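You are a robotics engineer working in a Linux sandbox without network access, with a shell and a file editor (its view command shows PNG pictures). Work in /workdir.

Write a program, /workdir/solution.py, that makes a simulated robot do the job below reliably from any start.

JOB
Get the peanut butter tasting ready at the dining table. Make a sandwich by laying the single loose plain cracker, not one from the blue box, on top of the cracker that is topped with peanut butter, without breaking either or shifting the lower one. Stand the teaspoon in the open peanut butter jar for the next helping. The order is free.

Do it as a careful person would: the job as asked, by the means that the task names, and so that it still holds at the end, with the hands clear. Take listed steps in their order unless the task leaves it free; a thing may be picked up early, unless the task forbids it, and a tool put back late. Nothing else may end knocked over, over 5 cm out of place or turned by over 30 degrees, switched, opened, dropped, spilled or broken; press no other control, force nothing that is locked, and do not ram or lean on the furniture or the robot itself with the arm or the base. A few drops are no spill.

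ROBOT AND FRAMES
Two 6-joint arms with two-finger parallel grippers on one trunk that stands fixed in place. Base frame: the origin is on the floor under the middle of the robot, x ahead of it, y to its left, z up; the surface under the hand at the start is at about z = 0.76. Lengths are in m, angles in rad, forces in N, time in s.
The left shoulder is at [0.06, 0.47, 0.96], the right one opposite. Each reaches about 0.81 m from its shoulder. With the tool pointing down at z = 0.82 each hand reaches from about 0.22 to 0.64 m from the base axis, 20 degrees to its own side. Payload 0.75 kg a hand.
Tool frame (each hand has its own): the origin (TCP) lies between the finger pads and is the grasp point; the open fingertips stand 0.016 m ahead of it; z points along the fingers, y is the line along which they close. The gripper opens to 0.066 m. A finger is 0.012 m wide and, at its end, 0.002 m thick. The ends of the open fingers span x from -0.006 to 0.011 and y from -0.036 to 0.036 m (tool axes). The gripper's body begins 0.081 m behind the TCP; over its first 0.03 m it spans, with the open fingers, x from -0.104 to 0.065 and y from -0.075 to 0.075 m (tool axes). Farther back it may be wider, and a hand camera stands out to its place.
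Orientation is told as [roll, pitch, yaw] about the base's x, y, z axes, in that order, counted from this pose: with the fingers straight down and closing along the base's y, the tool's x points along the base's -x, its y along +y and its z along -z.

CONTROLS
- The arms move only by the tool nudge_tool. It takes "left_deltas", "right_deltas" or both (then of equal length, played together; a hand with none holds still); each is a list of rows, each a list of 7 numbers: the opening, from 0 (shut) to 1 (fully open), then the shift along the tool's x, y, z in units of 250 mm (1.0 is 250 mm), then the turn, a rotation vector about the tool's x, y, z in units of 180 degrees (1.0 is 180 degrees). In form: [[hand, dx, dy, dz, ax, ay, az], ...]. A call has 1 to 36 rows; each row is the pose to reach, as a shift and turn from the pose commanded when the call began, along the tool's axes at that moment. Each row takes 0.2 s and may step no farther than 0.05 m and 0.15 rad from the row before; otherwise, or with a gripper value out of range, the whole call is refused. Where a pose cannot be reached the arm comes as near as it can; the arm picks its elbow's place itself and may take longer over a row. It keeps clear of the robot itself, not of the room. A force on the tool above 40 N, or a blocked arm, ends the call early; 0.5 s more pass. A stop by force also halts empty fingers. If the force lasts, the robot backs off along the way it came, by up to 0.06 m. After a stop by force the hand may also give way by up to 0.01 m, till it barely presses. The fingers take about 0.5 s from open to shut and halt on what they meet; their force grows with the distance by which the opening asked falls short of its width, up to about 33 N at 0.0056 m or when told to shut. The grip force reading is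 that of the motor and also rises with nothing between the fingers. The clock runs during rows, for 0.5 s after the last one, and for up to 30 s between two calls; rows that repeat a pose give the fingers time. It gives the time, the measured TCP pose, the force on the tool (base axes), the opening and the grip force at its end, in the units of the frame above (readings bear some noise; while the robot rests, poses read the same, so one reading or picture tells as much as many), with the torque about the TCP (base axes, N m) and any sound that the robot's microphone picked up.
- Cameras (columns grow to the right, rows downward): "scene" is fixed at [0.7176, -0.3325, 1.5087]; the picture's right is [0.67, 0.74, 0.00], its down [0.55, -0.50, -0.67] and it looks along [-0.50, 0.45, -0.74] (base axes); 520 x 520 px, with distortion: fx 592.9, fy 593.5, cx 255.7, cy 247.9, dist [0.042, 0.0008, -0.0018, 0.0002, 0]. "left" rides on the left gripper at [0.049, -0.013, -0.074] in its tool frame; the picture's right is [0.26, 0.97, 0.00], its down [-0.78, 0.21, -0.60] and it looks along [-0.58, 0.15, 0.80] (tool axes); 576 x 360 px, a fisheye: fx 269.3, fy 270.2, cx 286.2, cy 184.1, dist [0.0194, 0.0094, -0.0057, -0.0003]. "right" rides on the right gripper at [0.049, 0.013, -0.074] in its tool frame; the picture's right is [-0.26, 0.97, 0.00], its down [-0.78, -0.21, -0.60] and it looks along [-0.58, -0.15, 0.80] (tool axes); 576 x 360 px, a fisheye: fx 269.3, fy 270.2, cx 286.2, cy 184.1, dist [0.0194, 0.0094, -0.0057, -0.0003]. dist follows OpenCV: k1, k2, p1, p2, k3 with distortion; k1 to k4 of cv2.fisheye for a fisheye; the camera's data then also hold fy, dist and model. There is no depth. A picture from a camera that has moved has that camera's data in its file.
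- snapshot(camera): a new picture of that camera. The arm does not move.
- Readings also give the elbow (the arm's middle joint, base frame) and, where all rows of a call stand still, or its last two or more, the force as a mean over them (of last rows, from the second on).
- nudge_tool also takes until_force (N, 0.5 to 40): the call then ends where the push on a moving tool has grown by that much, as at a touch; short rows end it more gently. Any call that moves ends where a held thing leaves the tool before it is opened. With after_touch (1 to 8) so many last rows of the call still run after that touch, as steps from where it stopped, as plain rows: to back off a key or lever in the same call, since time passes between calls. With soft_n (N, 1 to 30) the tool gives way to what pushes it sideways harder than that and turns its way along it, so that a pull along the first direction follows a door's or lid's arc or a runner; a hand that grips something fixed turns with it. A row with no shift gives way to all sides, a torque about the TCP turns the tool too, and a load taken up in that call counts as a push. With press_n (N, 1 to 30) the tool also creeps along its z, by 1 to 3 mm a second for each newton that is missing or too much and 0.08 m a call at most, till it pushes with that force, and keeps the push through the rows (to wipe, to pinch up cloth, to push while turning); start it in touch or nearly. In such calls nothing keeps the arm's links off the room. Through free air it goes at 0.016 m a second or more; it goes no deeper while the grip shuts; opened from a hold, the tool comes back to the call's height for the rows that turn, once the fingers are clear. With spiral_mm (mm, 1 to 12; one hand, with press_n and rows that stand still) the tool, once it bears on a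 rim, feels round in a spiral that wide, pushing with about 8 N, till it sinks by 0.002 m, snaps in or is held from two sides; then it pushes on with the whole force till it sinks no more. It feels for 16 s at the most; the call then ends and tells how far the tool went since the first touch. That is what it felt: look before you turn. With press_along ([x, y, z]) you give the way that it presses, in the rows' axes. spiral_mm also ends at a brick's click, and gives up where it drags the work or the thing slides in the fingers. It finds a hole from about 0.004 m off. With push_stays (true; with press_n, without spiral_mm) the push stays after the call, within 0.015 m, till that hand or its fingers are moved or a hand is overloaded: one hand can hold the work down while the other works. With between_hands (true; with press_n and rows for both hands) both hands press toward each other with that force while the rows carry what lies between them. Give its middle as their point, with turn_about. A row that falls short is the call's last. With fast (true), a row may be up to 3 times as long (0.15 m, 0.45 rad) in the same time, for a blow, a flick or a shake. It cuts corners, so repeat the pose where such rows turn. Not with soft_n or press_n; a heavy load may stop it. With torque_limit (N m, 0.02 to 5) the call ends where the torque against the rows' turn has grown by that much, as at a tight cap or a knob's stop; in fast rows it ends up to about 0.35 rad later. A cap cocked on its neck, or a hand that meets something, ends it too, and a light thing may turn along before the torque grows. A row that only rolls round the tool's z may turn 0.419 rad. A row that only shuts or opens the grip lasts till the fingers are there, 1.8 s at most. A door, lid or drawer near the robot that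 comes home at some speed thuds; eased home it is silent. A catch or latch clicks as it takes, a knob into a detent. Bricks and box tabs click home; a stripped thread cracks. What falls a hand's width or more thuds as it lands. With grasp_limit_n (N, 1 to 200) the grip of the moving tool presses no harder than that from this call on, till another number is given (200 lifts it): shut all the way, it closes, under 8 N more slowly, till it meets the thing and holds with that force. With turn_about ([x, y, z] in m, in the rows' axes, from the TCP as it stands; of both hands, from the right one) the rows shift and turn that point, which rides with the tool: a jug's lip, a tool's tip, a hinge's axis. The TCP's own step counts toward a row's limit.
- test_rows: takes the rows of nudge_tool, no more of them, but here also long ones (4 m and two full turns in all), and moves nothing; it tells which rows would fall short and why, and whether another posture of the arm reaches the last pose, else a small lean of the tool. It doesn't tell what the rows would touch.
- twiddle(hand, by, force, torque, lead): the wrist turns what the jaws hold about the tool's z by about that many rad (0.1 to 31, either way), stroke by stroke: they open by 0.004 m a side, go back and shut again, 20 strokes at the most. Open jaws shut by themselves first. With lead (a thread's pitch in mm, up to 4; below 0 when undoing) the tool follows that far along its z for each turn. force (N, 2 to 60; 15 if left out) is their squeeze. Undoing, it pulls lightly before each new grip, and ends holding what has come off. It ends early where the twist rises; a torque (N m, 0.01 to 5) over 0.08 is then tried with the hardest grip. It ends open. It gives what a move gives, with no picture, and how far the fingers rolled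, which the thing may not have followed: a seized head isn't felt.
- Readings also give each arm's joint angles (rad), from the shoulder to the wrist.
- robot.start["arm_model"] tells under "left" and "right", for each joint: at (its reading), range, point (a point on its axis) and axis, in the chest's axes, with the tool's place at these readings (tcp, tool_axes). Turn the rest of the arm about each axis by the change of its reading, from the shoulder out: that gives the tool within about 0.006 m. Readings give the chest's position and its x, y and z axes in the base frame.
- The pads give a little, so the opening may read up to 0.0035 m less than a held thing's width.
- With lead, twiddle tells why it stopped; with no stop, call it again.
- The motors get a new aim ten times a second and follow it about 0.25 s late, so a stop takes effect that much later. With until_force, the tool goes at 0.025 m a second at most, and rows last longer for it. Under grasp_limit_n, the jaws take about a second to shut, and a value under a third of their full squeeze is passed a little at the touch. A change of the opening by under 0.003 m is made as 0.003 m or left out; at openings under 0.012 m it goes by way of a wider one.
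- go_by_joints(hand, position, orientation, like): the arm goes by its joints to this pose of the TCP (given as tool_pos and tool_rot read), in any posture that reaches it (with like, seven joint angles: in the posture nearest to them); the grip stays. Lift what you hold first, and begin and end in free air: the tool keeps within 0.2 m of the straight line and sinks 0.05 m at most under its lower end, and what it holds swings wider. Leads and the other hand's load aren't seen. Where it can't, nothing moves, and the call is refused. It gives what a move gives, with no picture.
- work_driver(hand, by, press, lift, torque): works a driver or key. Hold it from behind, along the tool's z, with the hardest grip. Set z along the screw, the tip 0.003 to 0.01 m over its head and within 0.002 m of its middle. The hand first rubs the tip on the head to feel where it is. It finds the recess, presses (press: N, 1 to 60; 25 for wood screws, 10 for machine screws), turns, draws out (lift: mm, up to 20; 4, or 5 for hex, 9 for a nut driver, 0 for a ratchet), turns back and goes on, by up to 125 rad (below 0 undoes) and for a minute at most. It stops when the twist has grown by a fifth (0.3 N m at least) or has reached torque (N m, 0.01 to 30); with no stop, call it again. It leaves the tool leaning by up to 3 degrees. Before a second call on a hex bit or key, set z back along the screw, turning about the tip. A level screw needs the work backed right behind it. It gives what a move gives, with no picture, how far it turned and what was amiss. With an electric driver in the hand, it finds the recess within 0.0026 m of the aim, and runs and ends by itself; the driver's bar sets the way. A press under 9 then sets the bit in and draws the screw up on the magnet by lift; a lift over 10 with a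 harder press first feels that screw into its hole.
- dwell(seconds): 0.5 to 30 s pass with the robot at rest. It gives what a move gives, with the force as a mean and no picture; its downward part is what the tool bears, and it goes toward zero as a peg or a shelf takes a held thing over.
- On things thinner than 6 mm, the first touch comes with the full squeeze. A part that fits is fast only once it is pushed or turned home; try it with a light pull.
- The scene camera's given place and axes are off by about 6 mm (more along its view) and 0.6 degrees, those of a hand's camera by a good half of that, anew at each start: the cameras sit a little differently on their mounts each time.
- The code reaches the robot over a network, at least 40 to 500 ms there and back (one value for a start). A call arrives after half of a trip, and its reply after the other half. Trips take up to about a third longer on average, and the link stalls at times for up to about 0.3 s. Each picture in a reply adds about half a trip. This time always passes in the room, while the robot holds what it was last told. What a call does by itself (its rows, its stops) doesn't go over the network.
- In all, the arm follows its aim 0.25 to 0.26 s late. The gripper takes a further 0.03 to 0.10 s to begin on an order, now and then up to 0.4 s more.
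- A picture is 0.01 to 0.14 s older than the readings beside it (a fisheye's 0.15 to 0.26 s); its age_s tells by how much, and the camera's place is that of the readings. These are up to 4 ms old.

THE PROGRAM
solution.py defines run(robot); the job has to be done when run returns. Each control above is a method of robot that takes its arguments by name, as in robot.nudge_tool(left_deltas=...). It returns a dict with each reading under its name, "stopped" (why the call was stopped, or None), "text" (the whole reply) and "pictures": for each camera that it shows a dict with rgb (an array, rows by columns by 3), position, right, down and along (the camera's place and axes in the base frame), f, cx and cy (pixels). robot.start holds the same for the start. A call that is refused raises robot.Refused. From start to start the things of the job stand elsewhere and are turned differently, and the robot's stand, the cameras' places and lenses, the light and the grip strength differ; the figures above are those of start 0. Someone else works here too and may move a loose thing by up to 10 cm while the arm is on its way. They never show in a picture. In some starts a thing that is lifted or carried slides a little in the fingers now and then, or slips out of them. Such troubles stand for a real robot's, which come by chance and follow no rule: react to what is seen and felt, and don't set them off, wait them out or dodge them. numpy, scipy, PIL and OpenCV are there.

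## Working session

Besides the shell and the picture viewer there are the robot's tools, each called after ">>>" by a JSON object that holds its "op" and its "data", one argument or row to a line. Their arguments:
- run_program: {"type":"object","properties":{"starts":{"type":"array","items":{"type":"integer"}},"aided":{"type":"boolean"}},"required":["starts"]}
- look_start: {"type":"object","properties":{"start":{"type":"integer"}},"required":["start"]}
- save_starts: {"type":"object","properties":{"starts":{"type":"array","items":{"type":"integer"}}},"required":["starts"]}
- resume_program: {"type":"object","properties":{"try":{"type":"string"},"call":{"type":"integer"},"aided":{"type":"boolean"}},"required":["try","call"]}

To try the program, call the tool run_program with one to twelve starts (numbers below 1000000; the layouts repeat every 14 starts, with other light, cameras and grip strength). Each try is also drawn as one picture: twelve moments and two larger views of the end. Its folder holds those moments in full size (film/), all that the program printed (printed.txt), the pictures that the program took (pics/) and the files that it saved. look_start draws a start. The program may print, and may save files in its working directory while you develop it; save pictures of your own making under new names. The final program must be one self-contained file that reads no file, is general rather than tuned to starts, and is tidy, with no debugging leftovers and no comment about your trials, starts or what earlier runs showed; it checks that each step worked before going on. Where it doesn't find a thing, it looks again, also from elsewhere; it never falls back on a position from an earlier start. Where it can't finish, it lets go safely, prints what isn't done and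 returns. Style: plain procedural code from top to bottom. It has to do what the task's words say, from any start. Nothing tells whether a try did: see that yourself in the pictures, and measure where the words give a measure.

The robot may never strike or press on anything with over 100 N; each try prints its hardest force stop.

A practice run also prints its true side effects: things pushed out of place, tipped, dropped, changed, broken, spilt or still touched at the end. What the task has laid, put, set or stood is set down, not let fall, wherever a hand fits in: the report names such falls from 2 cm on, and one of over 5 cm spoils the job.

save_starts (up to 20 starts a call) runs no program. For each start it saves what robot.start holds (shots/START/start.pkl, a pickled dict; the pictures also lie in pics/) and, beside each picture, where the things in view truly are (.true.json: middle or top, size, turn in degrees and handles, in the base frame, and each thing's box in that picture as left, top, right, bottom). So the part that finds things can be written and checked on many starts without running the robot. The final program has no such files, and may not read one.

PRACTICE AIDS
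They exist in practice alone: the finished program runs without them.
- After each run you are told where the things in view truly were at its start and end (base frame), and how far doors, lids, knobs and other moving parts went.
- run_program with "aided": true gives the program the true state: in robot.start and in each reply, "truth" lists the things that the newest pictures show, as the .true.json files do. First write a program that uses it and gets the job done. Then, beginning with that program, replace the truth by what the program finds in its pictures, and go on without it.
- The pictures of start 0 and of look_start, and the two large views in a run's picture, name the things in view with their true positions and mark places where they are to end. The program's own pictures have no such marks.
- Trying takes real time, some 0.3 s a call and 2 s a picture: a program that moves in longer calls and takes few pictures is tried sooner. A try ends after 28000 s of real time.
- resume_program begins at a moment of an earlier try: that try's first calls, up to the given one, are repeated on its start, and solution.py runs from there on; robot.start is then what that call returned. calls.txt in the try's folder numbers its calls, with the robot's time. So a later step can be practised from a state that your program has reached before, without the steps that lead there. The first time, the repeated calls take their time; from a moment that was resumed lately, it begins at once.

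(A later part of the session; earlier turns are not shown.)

View /tmp/a.png

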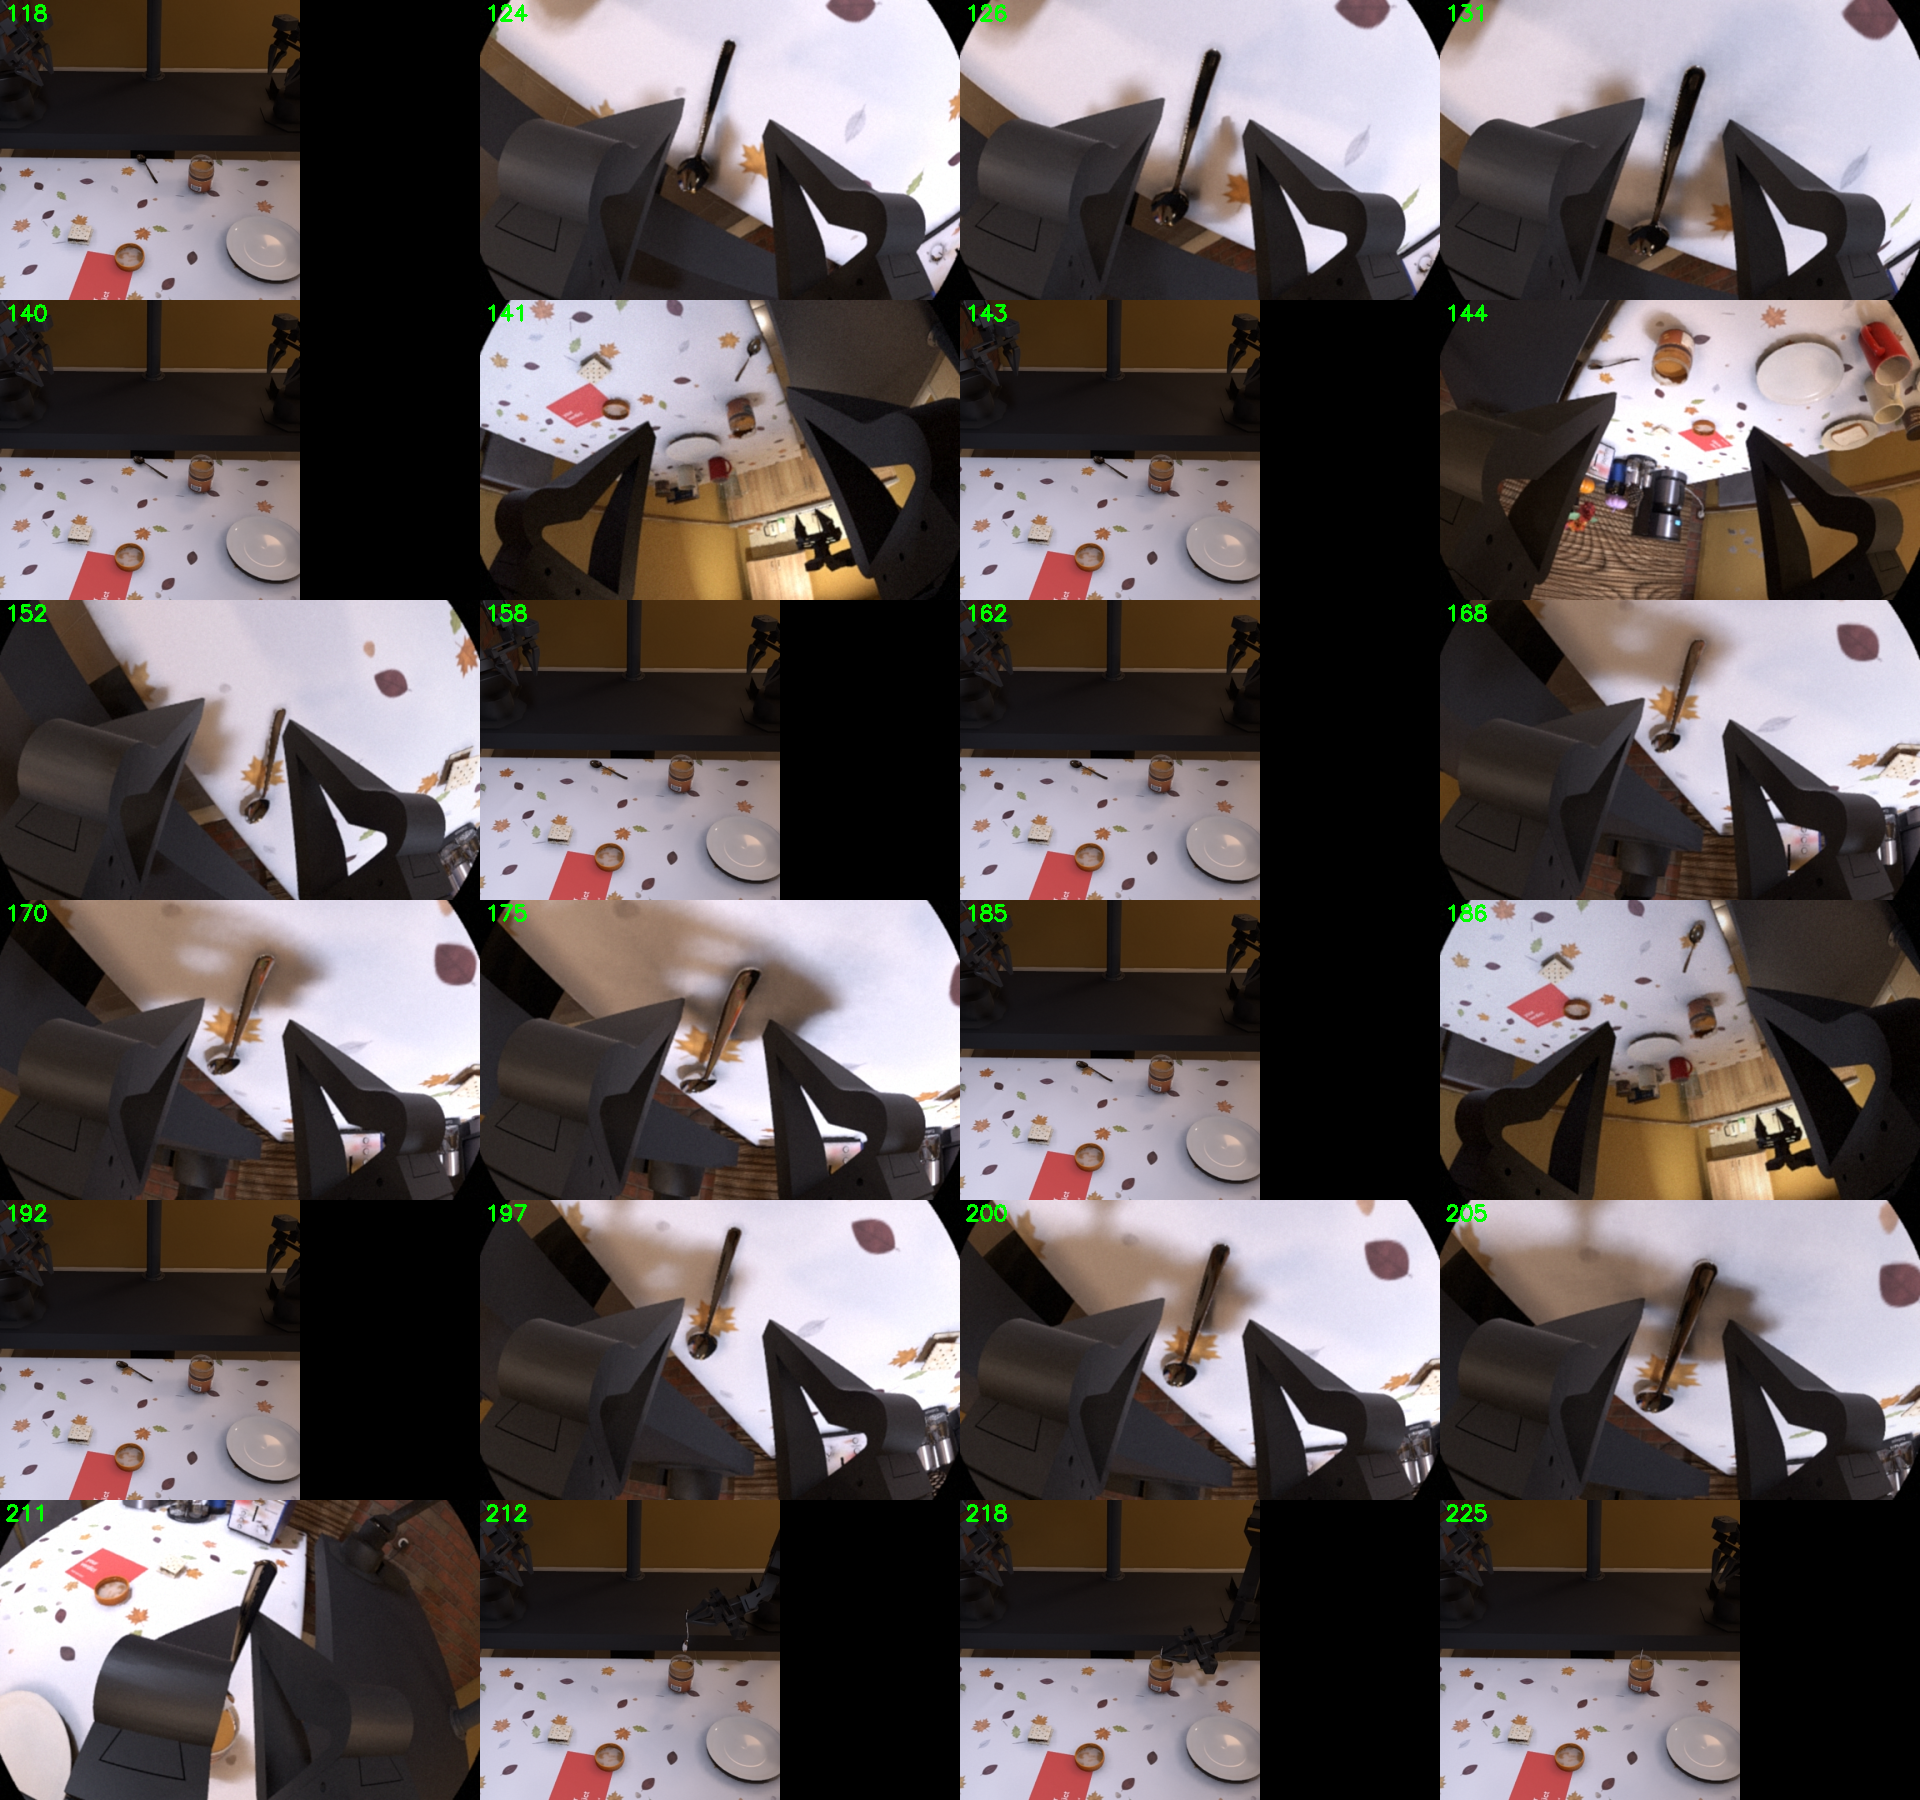

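>>> {"op": "run_program", "data": {
  "starts": [112,113,114,115,116,117,118,119,120,121,122,123]
}}

```text
start 112: the program ran to its end; ended at 163 s after 74 calls; force stops 0; side effects: none; picture: runs/033_start112/film.png
truly, at the start (base frame, m): plain cracker middle [0.316, -0.064, 0.762], turned -11.0 degrees; topped cracker middle [0.471, -0.136, 0.762], turned 169.0 degrees; teaspoon middle [0.282, 0.154, 0.767], turned -85.0 degrees; peanut butter jar middle [0.448, 0.139, 0.808], turned 26.0 degrees; peanut butter dollop middle [0.47, -0.136, 0.769]; mini pumpkin middle [0.39, -0.428, 0.957], turned -160.0 degrees; browning dial middle [0.371, -0.356, 0.809], turned to 100.0 degrees (shut 0.0, open 250.0); frozen button middle [0.443, -0.374, 0.837], slid to -0.0 (shut 0.0, open 0.002); reheat button middle [0.443, -0.374, 0.813], slid to -0.0 (shut 0.0, open 0.002); jar lid middle [0.599, 0.044, 0.77], turned -180.0 degrees; cancel button middle [0.443, -0.374, 0.789], slid to -0.0 (shut 0.0, open 0.002); snack plate middle [0.565, 0.385, 0.77], turned 180.0 degrees; toaster lever middle [0.392, -0.477, 0.865], slid to -0.0 (shut 0.0, open 0.06); silk flower bunch middle [0.374, -0.555, 1.049], turned 180.0 degrees
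truly, at the end (base frame, m): plain cracker middle [0.471, -0.139, 0.778], turned -12.0 degrees; topped cracker middle [0.471, -0.136, 0.762], turned 169.0 degrees; teaspoon middle [0.458, 0.15, 0.829], turned -147.0 degrees; peanut butter jar middle [0.448, 0.139, 0.808], turned 26.0 degrees; mini pumpkin middle [0.39, -0.428, 0.957], turned -160.0 degrees; browning dial middle [0.371, -0.356, 0.809], turned to 100.0 degrees (shut 0.0, open 250.0); silk flower bunch middle [0.374, -0.555, 1.049], turned 180.0 degrees; frozen button middle [0.443, -0.374, 0.837], slid to -0.0 (shut 0.0, open 0.002); toaster lever middle [0.392, -0.477, 0.865], slid to -0.0 (shut 0.0, open 0.06); vase middle [0.38, -0.549, 0.976], turned 180.0 degrees; reheat button middle [0.443, -0.374, 0.813], slid to -0.0 (shut 0.0, open 0.002); cancel button middle [0.443, -0.374, 0.789], slid to -0.0 (shut 0.0, open 0.002); toaster middle [0.389, -0.501, 0.841], turned 172.0 degrees; pepper shaker cap middle [0.603, -0.382, 0.864], turned -180.0 degrees; pine cone middle [0.629, -0.409, 0.943], turned -160.0 degrees
truly, parts that move: browning dial turns from 0 (shut) to 250 (open) degrees: 100 at the start, 100 to 100 on the way, 100 at the end; frozen button slides from 0 (shut) to 2 (open) mm: -0 at the start, -0 to -0 on the way, -0 at the end; reheat button slides from 0 (shut) to 2 (open) mm: -0 at the start, -0 to -0 on the way, -0 at the end; cancel button slides from 0 (shut) to 2 (open) mm: -0 at the start, -0 to -0 on the way, -0 at the end; toaster lever slides from 0 (shut) to 60 (open) mm: -0 at the start, -0 to -0 on the way, -0 at the end

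start 113: the program ran to its end; ended at 148 s after 69 calls; force stops 0; side effects: none; picture: runs/033_start113/film.png
truly, at the start (base frame, m): plain cracker middle [0.398, -0.217, 0.762], turned -130.0 degrees; topped cracker middle [0.49, -0.165, 0.762], turned 161.0 degrees; teaspoon middle [0.376, -0.018, 0.767], turned -93.0 degrees; peanut butter jar middle [0.357, 0.175, 0.808], turned 56.0 degrees; mini pumpkin middle [0.39, -0.528, 0.957], turned -160.0 degrees; peanut butter dollop middle [0.489, -0.165, 0.769]; browning dial middle [0.37, -0.457, 0.809], turned to 100.0 degrees (shut 0.0, open 250.0); jar lid middle [0.599, -0.056, 0.77], turned 180.0 degrees; frozen button middle [0.443, -0.474, 0.837], slid to -0.0 (shut 0.0, open 0.002); snack plate middle [0.565, 0.285, 0.77], turned 180.0 degrees; reheat button middle [0.443, -0.474, 0.813], slid to -0.0 (shut 0.0, open 0.002); cancel button middle [0.443, -0.474, 0.789], slid to -0.0 (shut 0.0, open 0.002); silk flower bunch middle [0.374, -0.655, 1.049], turned 180.0 degrees
truly, at the end (base frame, m): plain cracker middle [0.489, -0.168, 0.778], turned -111.0 degrees; topped cracker middle [0.49, -0.165, 0.762], turned 161.0 degrees; teaspoon middle [0.357, 0.168, 0.834], turned -80.0 degrees; peanut butter jar middle [0.357, 0.175, 0.808], turned 56.0 degrees; mini pumpkin middle [0.39, -0.528, 0.957], turned -160.0 degrees; browning dial middle [0.37, -0.457, 0.809], turned to 100.0 degrees (shut 0.0, open 250.0); frozen button middle [0.443, -0.474, 0.837], slid to -0.0 (shut 0.0, open 0.002); reheat button middle [0.443, -0.474, 0.813], slid to -0.0 (shut 0.0, open 0.002); toaster lever middle [0.392, -0.578, 0.865], slid to -0.0 (shut 0.0, open 0.06); cancel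 button middle [0.443, -0.474, 0.789], slid to -0.0 (shut 0.0, open 0.002); toaster middle [0.388, -0.601, 0.841], turned 172.0 degrees; mug middle [0.54, 0.465, 0.807], turned -160.0 degrees
truly, parts that move: browning dial turns from 0 (shut) to 250 (open) degrees: 100 at the start, 100 to 100 on the way, 100 at the end; frozen button slides from 0 (shut) to 2 (open) mm: -0 at the start, -0 to -0 on the way, -0 at the end; reheat button slides from 0 (shut) to 2 (open) mm: -0 at the start, -0 to -0 on the way, -0 at the end; cancel button slides from 0 (shut) to 2 (open) mm: -0 at the start, -0 to -0 on the way, -0 at the end; toaster lever slides from 0 (shut) to 60 (open) mm: -0 at the start, -0 to -0 on the way, -0 at the end

start 114: the program ran to its end; ended at 203 s after 78 calls; force stops 0; side effects: none; picture: runs/033_start114/film.png
truly, at the start (base frame, m): plain cracker middle [0.328, -0.137, 0.762], turned -143.0 degrees; topped cracker middle [0.476, -0.236, 0.762], turned -20.0 degrees; teaspoon middle [0.322, -0.008, 0.767], turned -163.0 degrees; peanut butter jar middle [0.43, 0.119, 0.808], turned -98.0 degrees; mini pumpkin middle [0.39, -0.528, 0.957], turned -160.0 degrees; peanut butter dollop middle [0.477, -0.237, 0.769]; browning dial middle [0.37, -0.457, 0.809], turned to 100.0 degrees (shut 0.0, open 250.0); frozen button middle [0.443, -0.474, 0.837], slid to -0.0 (shut 0.0, open 0.002); jar lid middle [0.599, -0.056, 0.77], turned 180.0 degrees; reheat button middle [0.443, -0.474, 0.813], slid to -0.0 (shut 0.0, open 0.002)
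truly, at the end (base frame, m): plain cracker middle [0.476, -0.233, 0.778], turned 162.0 degrees; topped cracker middle [0.476, -0.236, 0.762], turned -20.0 degrees; teaspoon middle [0.445, 0.127, 0.83], turned -160.0 degrees; peanut butter jar middle [0.43, 0.119, 0.808], turned -98.0 degrees; mini pumpkin middle [0.39, -0.528, 0.957], turned -160.0 degrees; browning dial middle [0.37, -0.457, 0.809], turned to 100.0 degrees (shut 0.0, open 250.0); silk flower bunch middle [0.374, -0.655, 1.049], turned 180.0 degrees; frozen button middle [0.443, -0.474, 0.837], slid to -0.0 (shut 0.0, open 0.002); toaster lever middle [0.392, -0.578, 0.865], slid to -0.0 (shut 0.0, open 0.06); reheat button middle [0.443, -0.474, 0.813], slid to -0.0 (shut 0.0, open 0.002); vase middle [0.38, -0.649, 0.976], turned 180.0 degrees; cancel button middle [0.443, -0.474, 0.789], slid to -0.0 (shut 0.0, open 0.002); toaster middle [0.388, -0.601, 0.841], turned 172.0 degrees; pepper shaker cap middle [0.603, -0.482, 0.864], turned 180.0 degrees; mug middle [0.54, 0.465, 0.807], turned -160.0 degrees
truly, parts that move: browning dial turns from 0 (shut) to 250 (open) degrees: 100 at the start, 100 to 100 on the way, 100 at the end; frozen button slides from 0 (shut) to 2 (open) mm: -0 at the start, -0 to -0 on the way, -0 at the end; reheat button slides from 0 (shut) to 2 (open) mm: -0 at the start, -0 to -0 on the way, -0 at the end; toaster lever slides from 0 (shut) to 60 (open) mm: -0 at the start, -0 to -0 on the way, -0 at the end; cancel button slides from 0 (shut) to 2 (open) mm: -0 at the start, -0 to -0 on the way, -0 at the end

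start 115: the program ran to its end; ended at 253 s after 113 calls; force stops 0; side effects: none; picture: runs/033_start115/film.png
truly, at the start (base frame, m): plain cracker middle [0.36, -0.122, 0.762], turned 96.0 degrees; topped cracker middle [0.538, -0.183, 0.762], turned -46.0 degrees; teaspoon middle [0.28, 0.013, 0.767], turned -83.0 degrees; peanut butter jar middle [0.385, 0.104, 0.808], turned 163.0 degrees; peanut butter dollop middle [0.539, -0.184, 0.769]; browning dial middle [0.42, -0.507, 0.809], turned to 100.0 degrees (shut 0.0, open 250.0); mini pumpkin middle [0.44, -0.578, 0.957], turned -160.0 degrees; snack plate middle [0.615, 0.235, 0.77], turned 180.0 degrees; jar lid middle [0.649, -0.106, 0.77], turned 180.0 degrees
truly, at the end (base frame, m): plain cracker middle [0.531, -0.172, 0.778], turned -48.0 degrees; topped cracker middle [0.529, -0.173, 0.762], turned -45.0 degrees; teaspoon middle [0.388, 0.105, 0.834], turned -79.0 degrees; peanut butter jar middle [0.385, 0.104, 0.808], turned 163.0 degrees; mini pumpkin middle [0.44, -0.578, 0.957], turned -160.0 degrees; browning dial middle [0.42, -0.507, 0.809], turned to 100.0 degrees (shut 0.0, open 250.0); frozen button middle [0.493, -0.524, 0.837], slid to -0.0 (shut 0.0, open 0.002); reheat button middle [0.493, -0.524, 0.813], slid to -0.0 (shut 0.0, open 0.002); peanut butter dollop middle [0.53, -0.174, 0.769]; toaster lever middle [0.442, -0.628, 0.865], slid to -0.0 (shut 0.0, open 0.06); cancel button middle [0.493, -0.524, 0.789], slid to -0.0 (shut 0.0, open 0.002)
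truly, parts that move: browning dial turns from 0 (shut) to 250 (open) degrees: 100 at the start, 100 to 100 on the way, 100 at the end; frozen button slides from 0 (shut) to 2 (open) mm: -0 at the start, -0 to -0 on the way, -0 at the end; reheat button slides from 0 (shut) to 2 (open) mm: -0 at the start, -0 to -0 on the way, -0 at the end; toaster lever slides from 0 (shut) to 60 (open) mm: -0 at the start, -0 to -0 on the way, -0 at the end; cancel button slides from 0 (shut) to 2 (open) mm: -0 at the start, -0 to -0 on the way, -0 at the end

start 116: the program ran to its end; ended at 166 s after 72 calls; force stops 0; side effects: none; picture: runs/033_start116/film.png
truly, at the start (base frame, m): plain cracker middle [0.293, -0.233, 0.762], turned 98.0 degrees; topped cracker middle [0.486, -0.231, 0.762], turned -156.0 degrees; teaspoon middle [0.361, 0.088, 0.767], turned 24.0 degrees; peanut butter jar middle [0.377, -0.039, 0.808], turned 167.0 degrees; mini pumpkin middle [0.39, -0.528, 0.957], turned -160.0 degrees; peanut butter dollop middle [0.485, -0.231, 0.769]; browning dial middle [0.371, -0.456, 0.809], turned to 100.0 degrees (shut 0.0, open 250.0); jar lid middle [0.599, -0.056, 0.77], turned -180.0 degrees
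truly, at the end (base frame, m): plain cracker middle [0.485, -0.235, 0.778], turned 114.0 degrees; topped cracker middle [0.486, -0.231, 0.762], turned -156.0 degrees; teaspoon middle [0.366, -0.055, 0.831], turned 72.0 degrees; peanut butter jar middle [0.377, -0.039, 0.808], turned 167.0 degrees; mini pumpkin middle [0.39, -0.528, 0.957], turned -160.0 degrees; browning dial middle [0.371, -0.456, 0.809], turned to 100.0 degrees (shut 0.0, open 250.0); toaster lever middle [0.392, -0.577, 0.865], slid to -0.0 (shut 0.0, open 0.06); reheat button middle [0.443, -0.474, 0.813], slid to -0.0 (shut 0.0, open 0.002); cancel button middle [0.443, -0.474, 0.789], slid to -0.0 (shut 0.0, open 0.002); toaster middle [0.389, -0.601, 0.841], turned 172.0 degrees; peanut butter dollop middle [0.485, -0.231, 0.769]; mug middle [0.54, 0.465, 0.807], turned -160.0 degrees
truly, parts that move: browning dial turns from 0 (shut) to 250 (open) degrees: 100 at the start, 100 to 100 on the way, 100 at the end; toaster lever slides from 0 (shut) to 60 (open) mm: -0 at the start, -0 to -0 on the way, -0 at the end; reheat button slides from 0 (shut) to 2 (open) mm: -0 at the start, -0 to -0 on the way, -0 at the end; cancel button slides from 0 (shut) to 2 (open) mm: -0 at the start, -0 to -0 on the way, -0 at the end; frozen button slides from 0 (shut) to 2 (open) mm: -0 at the start, -0 to -0 on the way, -0 at the end

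start 117: the program ran to its end; ended at 162 s after 70 calls; force stops 0; side effects: none; picture: runs/033_start117/film.png
truly, at the start (base frame, m): plain cracker middle [0.318, -0.191, 0.762], turned 178.0 degrees; topped cracker middle [0.494, -0.258, 0.762], turned -142.0 degrees; teaspoon middle [0.396, 0.131, 0.767], turned -4.0 degrees; peanut butter jar middle [0.378, -0.028, 0.808], turned 85.0 degrees; mini pumpkin middle [0.39, -0.528, 0.957], turned -160.0 degrees; jar lid middle [0.599, -0.056, 0.77], turned 180.0 degrees; snack plate middle [0.565, 0.285, 0.77], turned 180.0 degrees; browning dial middle [0.37, -0.457, 0.809], turned to 100.0 degrees (shut 0.0, open 250.0); frozen button middle [0.443, -0.474, 0.837], slid to -0.0 (shut 0.0, open 0.002); peanut butter dollop middle [0.493, -0.259, 0.769]; silk flower bunch middle [0.374, -0.655, 1.049], turned 180.0 degrees; reheat button middle [0.443, -0.474, 0.813], slid to -0.0 (shut 0.0, open 0.002)
truly, at the end (base frame, m): plain cracker middle [0.496, -0.259, 0.778], turned 130.0 degrees; topped cracker middle [0.494, -0.258, 0.762], turned -142.0 degrees; teaspoon middle [0.396, -0.026, 0.83], turned 179.0 degrees; peanut butter jar middle [0.378, -0.028, 0.808], turned 85.0 degrees; mini pumpkin middle [0.39, -0.528, 0.957], turned -160.0 degrees; browning dial middle [0.37, -0.457, 0.809], turned to 100.0 degrees (shut 0.0, open 250.0); silk flower bunch middle [0.374, -0.655, 1.049], turned 180.0 degrees; frozen button middle [0.443, -0.474, 0.837], slid to -0.0 (shut 0.0, open 0.002); vase middle [0.38, -0.649, 0.976], turned 180.0 degrees; toaster lever middle [0.392, -0.578, 0.865], slid to -0.0 (shut 0.0, open 0.06); reheat button middle [0.443, -0.474, 0.813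], slid to -0.0 (shut 0.0, open 0.002); cancel button middle [0.443, -0.474, 0.789], slid to -0.0 (shut 0.0, open 0.002); toaster middle [0.388, -0.601, 0.841], turned 172.0 degrees; mug middle [0.54, 0.465, 0.807], turned -160.0 degrees
truly, parts that move: browning dial turns from 0 (shut) to 250 (open) degrees: 100 at the start, 100 to 100 on the way, 100 at the end; frozen button slides from 0 (shut) to 2 (open) mm: -0 at the start, -0 to -0 on the way, -0 at the end; reheat button slides from 0 (shut) to 2 (open) mm: -0 at the start, -0 to -0 on the way, -0 at the end; toaster lever slides from 0 (shut) to 60 (open) mm: -0 at the start, -0 to -0 on the way, -0 at the end; cancel button slides from 0 (shut) to 2 (open) mm: -0 at the start, -0 to -0 on the way, -0 at the end

start 118: the program ran to its end; ended at 179 s after 87 calls; force stops 0; side effects: none; picture: runs/033_start118/film.png
truly, at the start (base frame, m): plain cracker middle [0.422, -0.253, 0.762], turned -106.0 degrees; topped cracker middle [0.499, -0.282, 0.762], turned -55.0 degrees; teaspoon middle [0.287, 0.065, 0.767], turned 55.0 degrees; peanut butter jar middle [0.333, -0.091, 0.808], turned 29.0 degrees; mini pumpkin middle [0.39, -0.628, 0.957], turned -160.0 degrees; browning dial middle [0.37, -0.557, 0.809], turned to 100.0 degrees (shut 0.0, open 250.0); frozen button middle [0.443, -0.574, 0.837], slid to -0.0 (shut 0.0, open 0.002); peanut butter dollop middle [0.499, -0.283, 0.769]; silk flower bunch middle [0.374, -0.755, 1.049], turned 180.0 degrees; toaster lever middle [0.392, -0.678, 0.865], slid to -0.0 (shut 0.0, open 0.06); pepper shaker cap middle [0.603, -0.582, 0.864], turned 180.0 degrees; vase middle [0.38, -0.749, 0.976], turned 180.0 degrees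; pine cone middle [0.629, -0.609, 0.943], turned -160.0 degrees; toaster middle [0.388, -0.701, 0.841], turned 172.0 degrees; pepper shaker middle [0.603, -0.582, 0.826], turned 180.0 degrees; snack plate middle [0.565, 0.185, 0.77], turned 180.0 degrees
truly, at the end (base frame, m): plain cracker middle [0.503, -0.282, 0.778], turned -140.0 degrees; topped cracker middle [0.499, -0.282, 0.762], turned -55.0 degrees; teaspoon middle [0.329, -0.106, 0.829], turned 85.0 degrees; peanut butter jar middle [0.333, -0.091, 0.808], turned 29.0 degrees; browning dial middle [0.37, -0.557, 0.809], turned to 100.0 degrees (shut 0.0, open 250.0); frozen button middle [0.443, -0.574, 0.837], slid to -0.0 (shut 0.0, open 0.002); reheat button middle [0.443, -0.574, 0.813], slid to -0.0 (shut 0.0, open 0.002); mug middle [0.54, 0.365, 0.807], turned -160.0 degrees; cancel button middle [0.443, -0.574, 0.789], slid to -0.0 (shut 0.0, open 0.002); toaster lever middle [0.392, -0.678, 0.865], slid to -0.0 (shut 0.0, open 0.06)
truly, parts that move: browning dial turns from 0 (shut) to 250 (open) degrees: 100 at the start, 100 to 100 on the way, 100 at the end; frozen button slides from 0 (shut) to 2 (open) mm: -0 at the start, -0 to -0 on the way, -0 at the end; toaster lever slides from 0 (shut) to 60 (open) mm: -0 at the start, -0 to -0 on the way, -0 at the end; reheat button slides from 0 (shut) to 2 (open) mm: -0 at the start, -0 to -0 on the way, -0 at the end; cancel button slides from 0 (shut) to 2 (open) mm: -0 at the start, -0 to -0 on the way, -0 at the end

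start 119: the program ran to its end; ended at 177 s after 71 calls; force stops 0; side effects: none; picture: runs/033_start119/film.png
truly, at the start (base frame, m): plain cracker middle [0.333, -0.039, 0.762], turned -18.0 degrees; topped cracker middle [0.49, -0.153, 0.762], turned -43.0 degrees; teaspoon middle [0.311, 0.096, 0.767], turned -180.0 degrees; peanut butter jar middle [0.432, 0.021, 0.808], turned -16.0 degrees; peanut butter dollop middle [0.491, -0.154, 0.769]; snack plate middle [0.565, 0.285, 0.77], turned 180.0 degrees; jar lid middle [0.599, -0.056, 0.77], turned -180.0 degrees; browning dial middle [0.371, -0.456, 0.809], turned to 100.0 degrees (shut 0.0, open 250.0)
truly, at the end (base frame, m): plain cracker middle [0.494, -0.151, 0.778], turned 46.0 degrees; topped cracker middle [0.49, -0.153, 0.762], turned -43.0 degrees; teaspoon middle [0.448, 0.023, 0.83], turned 174.0 degrees; peanut butter jar middle [0.432, 0.021, 0.808], turned -16.0 degrees; mini pumpkin middle [0.39, -0.528, 0.957], turned -160.0 degrees; browning dial middle [0.371, -0.456, 0.809], turned to 100.0 degrees (shut 0.0, open 250.0); frozen button middle [0.443, -0.474, 0.837], slid to -0.0 (shut 0.0, open 0.002); reheat button middle [0.443, -0.474, 0.813], slid to -0.0 (shut 0.0, open 0.002); toaster lever middle [0.392, -0.577, 0.865], slid to -0.0 (shut 0.0, open 0.06); cancel button middle [0.443, -0.474, 0.789], slid to -0.0 (shut 0.0, open 0.002); toaster middle [0.389, -0.601, 0.841], turned 172.0 degrees; mug middle [0.54, 0.465, 0.807], turned -160.0 degrees
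truly, parts that move: browning dial turns from 0 (shut) to 250 (open) degrees: 100 at the start, 100 to 100 on the way, 100 at the end; frozen button slides from 0 (shut) to 2 (open) mm: -0 at the start, -0 to -0 on the way, -0 at the end; reheat button slides from 0 (shut) to 2 (open) mm: -0 at the start, -0 to -0 on the way, -0 at the end; toaster lever slides from 0 (shut) to 60 (open) mm: -0 at the start, -0 to -0 on the way, -0 at the end; cancel button slides from 0 (shut) to 2 (open) mm: -0 at the start, -0 to -0 on the way, -0 at the end

start 120: the program ran to its end; ended at 235 s after 99 calls; force stops 0; side effects: none; picture: runs/033_start120/film.png
truly, at the start (base frame, m): plain cracker middle [0.447, -0.013, 0.762], turned 102.0 degrees; topped cracker middle [0.524, -0.217, 0.762], turned -113.0 degrees; teaspoon middle [0.353, 0.013, 0.767], turned -76.0 degrees; peanut butter jar middle [0.329, 0.144, 0.808], turned -67.0 degrees; mini pumpkin middle [0.39, -0.528, 0.957], turned -160.0 degrees; peanut butter dollop middle [0.524, -0.218, 0.769]; snack plate middle [0.565, 0.285, 0.77], turned 180.0 degrees; browning dial middle [0.371, -0.456, 0.809], turned to 100.0 degrees (shut 0.0, open 250.0); jar lid middle [0.599, -0.056, 0.77], turned -180.0 degrees
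truly, at the end (base frame, m): plain cracker middle [0.526, -0.217, 0.778], turned 71.0 degrees; topped cracker middle [0.524, -0.217, 0.762], turned -113.0 degrees; teaspoon middle [0.319, 0.131, 0.829], turned 67.0 degrees; peanut butter jar middle [0.329, 0.144, 0.808], turned -67.0 degrees; mini pumpkin middle [0.39, -0.528, 0.957], turned -160.0 degrees; browning dial middle [0.371, -0.456, 0.809], turned to 100.0 degrees (shut 0.0, open 250.0); toaster lever middle [0.392, -0.577, 0.865], slid to -0.0 (shut 0.0, open 0.06); reheat button middle [0.443, -0.474, 0.813], slid to -0.0 (shut 0.0, open 0.002); cancel button middle [0.443, -0.474, 0.789], slid to -0.0 (shut 0.0, open 0.002); toaster middle [0.389, -0.601, 0.841], turned 172.0 degrees; mug middle [0.54, 0.465, 0.807], turned -160.0 degrees; pepper shaker cap middle [0.603, -0.482, 0.864], turned -180.0 degrees
truly, parts that move: browning dial turns from 0 (shut) to 250 (open) degrees: 100 at the start, 100 to 100 on the way, 100 at the end; toaster lever slides from 0 (shut) to 60 (open) mm: -0 at the start, -0 to -0 on the way, -0 at the end; reheat button slides from 0 (shut) to 2 (open) mm: -0 at the start, -0 to -0 on the way, -0 at the end; cancel button slides from 0 (shut) to 2 (open) mm: -0 at the start, -0 to -0 on the way, -0 at the end; frozen button slides from 0 (shut) to 2 (open) mm: -0 at the start, -0 to -0 on the way, -0 at the end

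start 121: the program ran to its end; ended at 174 s after 72 calls; force stops 0; side effects: none; picture: runs/033_start121/film.png
truly, at the start (base frame, m): plain cracker middle [0.339, -0.293, 0.762], turned -169.0 degrees; topped cracker middle [0.548, -0.314, 0.762], turned -55.0 degrees; teaspoon middle [0.379, -0.085, 0.767], turned -65.0 degrees; peanut butter jar middle [0.485, 0.05, 0.808], turned 94.0 degrees; mini pumpkin middle [0.44, -0.578, 0.957], turned -160.0 degrees; browning dial middle [0.42, -0.507, 0.809], turned to 100.0 degrees (shut 0.0, open 250.0); reheat button middle [0.493, -0.524, 0.813], slid to -0.0 (shut 0.0, open 0.002); silk flower bunch middle [0.424, -0.705, 1.049], turned 180.0 degrees; toaster lever middle [0.442, -0.628, 0.865], slid to -0.0 (shut 0.0, open 0.06); cancel button middle [0.493, -0.524, 0.789], slid to -0.0 (shut 0.0, open 0.002); peanut butter dollop middle [0.548, -0.315, 0.769]; vase middle [0.43, -0.699, 0.976], turned 180.0 degrees; toaster middle [0.438, -0.651, 0.841], turned 172.0 degrees; pepper shaker cap middle [0.653, -0.532, 0.864], turned 180.0 degrees; pine cone middle [0.679, -0.559, 0.943], turned -160.0 degrees; vinegar cruet cap middle [0.655, -0.592, 0.864], turned 180.0 degrees
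truly, at the end (base frame, m): plain cracker middle [0.55, -0.314, 0.778], turned -142.0 degrees; topped cracker middle [0.548, -0.314, 0.762], turned -55.0 degrees; teaspoon middle [0.488, 0.05, 0.834], turned -1.0 degrees; peanut butter jar middle [0.485, 0.05, 0.808], turned 94.0 degrees; mini pumpkin middle [0.44, -0.578, 0.957], turned -160.0 degrees; browning dial middle [0.42, -0.507, 0.809], turned to 100.0 degrees (shut 0.0, open 250.0); frozen button middle [0.493, -0.524, 0.837], slid to -0.0 (shut 0.0, open 0.002); reheat button middle [0.493, -0.524, 0.813], slid to -0.0 (shut 0.0, open 0.002); toaster lever middle [0.442, -0.628, 0.865], slid to -0.0 (shut 0.0, open 0.06); cancel button middle [0.493, -0.524, 0.789], slid to -0.0 (shut 0.0, open 0.002); toaster middle [0.438, -0.651, 0.841], turned 172.0 degrees
truly, parts that move: browning dial turns from 0 (shut) to 250 (open) degrees: 100 at the start, 100 to 100 on the way, 100 at the end; reheat button slides from 0 (shut) to 2 (open) mm: -0 at the start, -0 to -0 on the way, -0 at the end; toaster lever slides from 0 (shut) to 60 (open) mm: -0 at the start, -0 to -0 on the way, -0 at the end; cancel button slides from 0 (shut) to 2 (open) mm: -0 at the start, -0 to -0 on the way, -0 at the end; frozen button slides from 0 (shut) to 2 (open) mm: -0 at the start, -0 to -0 on the way, -0 at the end

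start 122: the program ran to its end; ended at 225 s after 103 calls; force stops 0; side effects: none; picture: runs/033_start122/film.png
truly, at the start (base frame, m): plain cracker middle [0.404, -0.152, 0.762], turned -161.0 degrees; topped cracker middle [0.492, -0.263, 0.762], turned -91.0 degrees; teaspoon middle [0.298, -0.018, 0.767], turned 131.0 degrees; peanut butter jar middle [0.358, 0.143, 0.808], turned -47.0 degrees; mini pumpkin middle [0.39, -0.528, 0.957], turned -160.0 degrees; frozen button middle [0.443, -0.474, 0.837], slid to -0.0 (shut 0.0, open 0.002); reheat button middle [0.443, -0.474, 0.813], slid to -0.0 (shut 0.0, open 0.002); pine cone middle [0.629, -0.509, 0.943], turned -160.0 degrees; browning dial middle [0.37, -0.457, 0.809], turned to 100.0 degrees (shut 0.0, open 250.0); pepper shaker cap middle [0.603, -0.482, 0.864], turned 180.0 degrees; peanut butter dollop middle [0.492, -0.264, 0.769]; cancel button middle [0.443, -0.474, 0.789], slid to -0.0 (shut 0.0, open 0.002); toaster lever middle [0.392, -0.578, 0.865], slid to -0.0 (shut 0.0, open 0.06); silk flower bunch middle [0.374, -0.655, 1.049], turned 180.0 degrees; vinegar cruet cap middle [0.605, -0.542, 0.864], turned 180.0 degrees; salt shaker cap middle [0.663, -0.482, 0.864], turned 180.0 degrees
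truly, at the end (base frame, m): plain cracker middle [0.495, -0.262, 0.778], turned 178.0 degrees; topped cracker middle [0.492, -0.263, 0.762], turned -91.0 degrees; teaspoon middle [0.358, 0.144, 0.834], turned 41.0 degrees; peanut butter jar middle [0.358, 0.143, 0.808], turned -47.0 degrees; mini pumpkin middle [0.39, -0.528, 0.957], turned -160.0 degrees; browning dial middle [0.37, -0.457, 0.809], turned to 100.0 degrees (shut 0.0, open 250.0); silk flower bunch middle [0.374, -0.655, 1.049], turned 180.0 degrees; toaster lever middle [0.392, -0.578, 0.865], slid to -0.0 (shut 0.0, open 0.06); vase middle [0.38, -0.649, 0.976], turned 180.0 degrees; reheat button middle [0.443, -0.474, 0.813], slid to -0.0 (shut 0.0, open 0.002); cancel button middle [0.443, -0.474, 0.789], slid to -0.0 (shut 0.0, open 0.002); toaster middle [0.388, -0.601, 0.841], turned 172.0 degrees; mug middle [0.54, 0.465, 0.807], turned -160.0 degrees
truly, parts that move: frozen button slides from 0 (shut) to 2 (open) mm: -0 at the start, -0 to -0 on the way, -0 at the end; reheat button slides from 0 (shut) to 2 (open) mm: -0 at the start, -0 to -0 on the way, -0 at the end; browning dial turns from 0 (shut) to 250 (open) degrees: 100 at the start, 100 to 100 on the way, 100 at the end; cancel button slides from 0 (shut) to 2 (open) mm: -0 at the start, -0 to -0 on the way, -0 at the end; toaster lever slides from 0 (shut) to 60 (open) mm: -0 at the start, -0 to -0 on the way, -0 at the end

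start 123: the program ran to its end; ended at 184 s after 86 calls; force stops 0; side effects: none; picture: runs/033_start123/film.png
truly, at the start (base frame, m): plain cracker middle [0.325, -0.16, 0.762], turned 29.0 degrees; topped cracker middle [0.49, -0.213, 0.762], turned -10.0 degrees; teaspoon middle [0.318, -0.073, 0.767], turned 1.0 degrees; peanut butter jar middle [0.38, 0.078, 0.808], turned 31.0 degrees; peanut butter dollop middle [0.491, -0.213, 0.769]; snack plate middle [0.565, 0.185, 0.77], turned 180.0 degrees; mini pumpkin middle [0.39, -0.628, 0.957], turned -160.0 degrees; frozen button middle [0.443, -0.574, 0.837], slid to -0.0 (shut 0.0, open 0.002); browning dial middle [0.37, -0.557, 0.809], turned to 100.0 degrees (shut 0.0, open 250.0); reheat button middle [0.443, -0.574, 0.813], slid to -0.0 (shut 0.0, open 0.002); jar lid middle [0.599, -0.156, 0.77], turned 180.0 degrees; cancel button middle [0.443, -0.574, 0.789], slid to -0.0 (shut 0.0, open 0.002); mug middle [0.54, 0.365, 0.807], turned -160.0 degrees; pepper shaker cap middle [0.603, -0.582, 0.864], turned 180.0 degrees; pine cone middle [0.629, -0.609, 0.943], turned -160.0 degrees; tasting card middle [0.67, -0.218, 0.76], its own corners [[0.766, -0.172, 0.76], [0.597, -0.14, 0.76], [0.574, -0.264, 0.76], [0.743, -0.296, 0.76]], 100% lying open
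truly, at the end (base frame, m): plain cracker middle [0.49, -0.212, 0.778], turned -8.0 degrees; topped cracker middle [0.49, -0.213, 0.762], turned -10.0 degrees; teaspoon middle [0.376, 0.095, 0.83], turned -74.0 degrees; peanut butter jar middle [0.38, 0.078, 0.808], turned 31.0 degrees; mini pumpkin middle [0.39, -0.628, 0.957], turned -160.0 degrees; browning dial middle [0.37, -0.557, 0.809], turned to 100.0 degrees (shut 0.0, open 250.0); frozen button middle [0.443, -0.574, 0.837], slid to -0.0 (shut 0.0, open 0.002); reheat button middle [0.443, -0.574, 0.813], slid to -0.0 (shut 0.0, open 0.002); peanut butter dollop middle [0.491, -0.213, 0.769]; mug middle [0.54, 0.365, 0.807], turned -160.0 degrees; cancel button middle [0.443, -0.574, 0.789], slid to -0.0 (shut 0.0, open 0.002); silk flower bunch middle [0.374, -0.755, 1.049], turned 180.0 degrees
truly, parts that move: frozen button slides from 0 (shut) to 2 (open) mm: -0 at the start, -0 to -0 on the way, -0 at the end; browning dial turns from 0 (shut) to 250 (open) degrees: 100 at the start, 100 to 100 on the way, 100 at the end; reheat button slides from 0 (shut) to 2 (open) mm: -0 at the start, -0 to -0 on the way, -0 at the end; cancel button slides from 0 (shut) to 2 (open) mm: -0 at the start, -0 to -0 on the way, -0 at the end; toaster lever slides from 0 (shut) to 60 (open) mm: -0 at the start, -0 to -0 on the way, -0 at the end
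```

```bash
cd /workdir/runs/033_start115; cat printed.txt; cut -c1-150 calls.txt | head -80 | paste - - - -; ls pics | grep png | tr '\n' ' '
```

```text
1 9.0 s nudge_tool	2 15.4 s nudge_tool	3 23.0 s nudge_tool	4 23.3 s snapshot
5 23.8 s snapshot	6 24.3 s snapshot	7 34.1 s nudge_tool	8 41.3 s nudge_tool
9 41.6 s snapshot	10 44.8 s nudge_tool	11 45.1 s snapshot	12 47.1 s nudge_tool
13 48.7 s nudge_tool	14 50.1 s nudge_tool	15 51.3 s nudge_tool	16 51.7 s snapshot
17 55.0 s nudge_tool	18 57.4 s nudge_tool	19 61.5 s nudge_tool	20 61.8 s snapshot
21 62.5 s snapshot	22 65.6 s nudge_tool	23 66.0 s snapshot	24 68.3 s nudge_tool
25 69.7 s nudge_tool	26 71.6 s nudge_tool	27 74.0 s nudge_tool	28 74.2 s snapshot
29 80.0 s nudge_tool	30 80.3 s snapshot	31 83.4 s nudge_tool	32 83.7 s snapshot
33 86.7 s nudge_tool	34 88.1 s nudge_tool	35 88.5 s snapshot	36 91.9 s nudge_tool
37 94.3 s nudge_tool	38 95.6 s nudge_tool	39 95.9 s snapshot	40 96.6 s snapshot
41 99.5 s nudge_tool	42 99.8 s snapshot	43 100.7 s snapshot	44 107.3 s nudge_tool
45 109.1 s nudge_tool	46 109.5 s snapshot	47 112.1 s nudge_tool	48 112.5 s snapshot
49 115.6 s nudge_tool	50 115.9 s snapshot	51 118.5 s nudge_tool	52 120.1 s nudge_tool
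53 121.5 s nudge_tool	54 122.8 s nudge_tool	55 123.0 s snapshot	56 125.8 s nudge_tool
57 128.4 s nudge_tool	58 129.7 s nudge_tool	59 129.9 s snapshot	60 130.7 s snapshot
61 133.9 s nudge_tool	62 134.2 s snapshot	63 136.1 s nudge_tool	64 138.0 s nudge_tool
65 139.8 s nudge_tool	66 142.2 s nudge_tool	67 142.5 s snapshot	68 151.5 s nudge_tool
69 159.5 s nudge_tool	70 161.5 s nudge_tool	71 161.9 s snapshot	72 162.3 s snapshot
73 163.3 s snapshot	74 166.9 s nudge_tool	75 170.1 s nudge_tool	76 170.5 s snapshot
77 170.9 s snapshot	78 179.6 s nudge_tool	79 184.9 s nudge_tool	80 185.2 s snapshot
000_left.png 000_right.png 000_scene.png 007_scene.png 008_left.png 009_right.png 014_right.png 016_right.png 022_right.png 028_right.png 029_scene.png 031_right.png 038_right.png 041_right.png 043_right.png 047_right.png 052_right.png 053_scene.png 055_right.png 056_scene.png 060_right.png 062_right.png 065_right.png 071_right.png 076_right.png 077_scene.png 079_right.png 085_right.png 091_scene.png 092_left.png 093_right.png 096_scene.png 097_right.png 101_left.png 103_left.png 111_left.png 118_left.png 119_scene.png 120_right.png 125_scene.png 126_right.png 133_scene.png 134_right.png 136_scene.png 137_left.png 138_right.png 
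```

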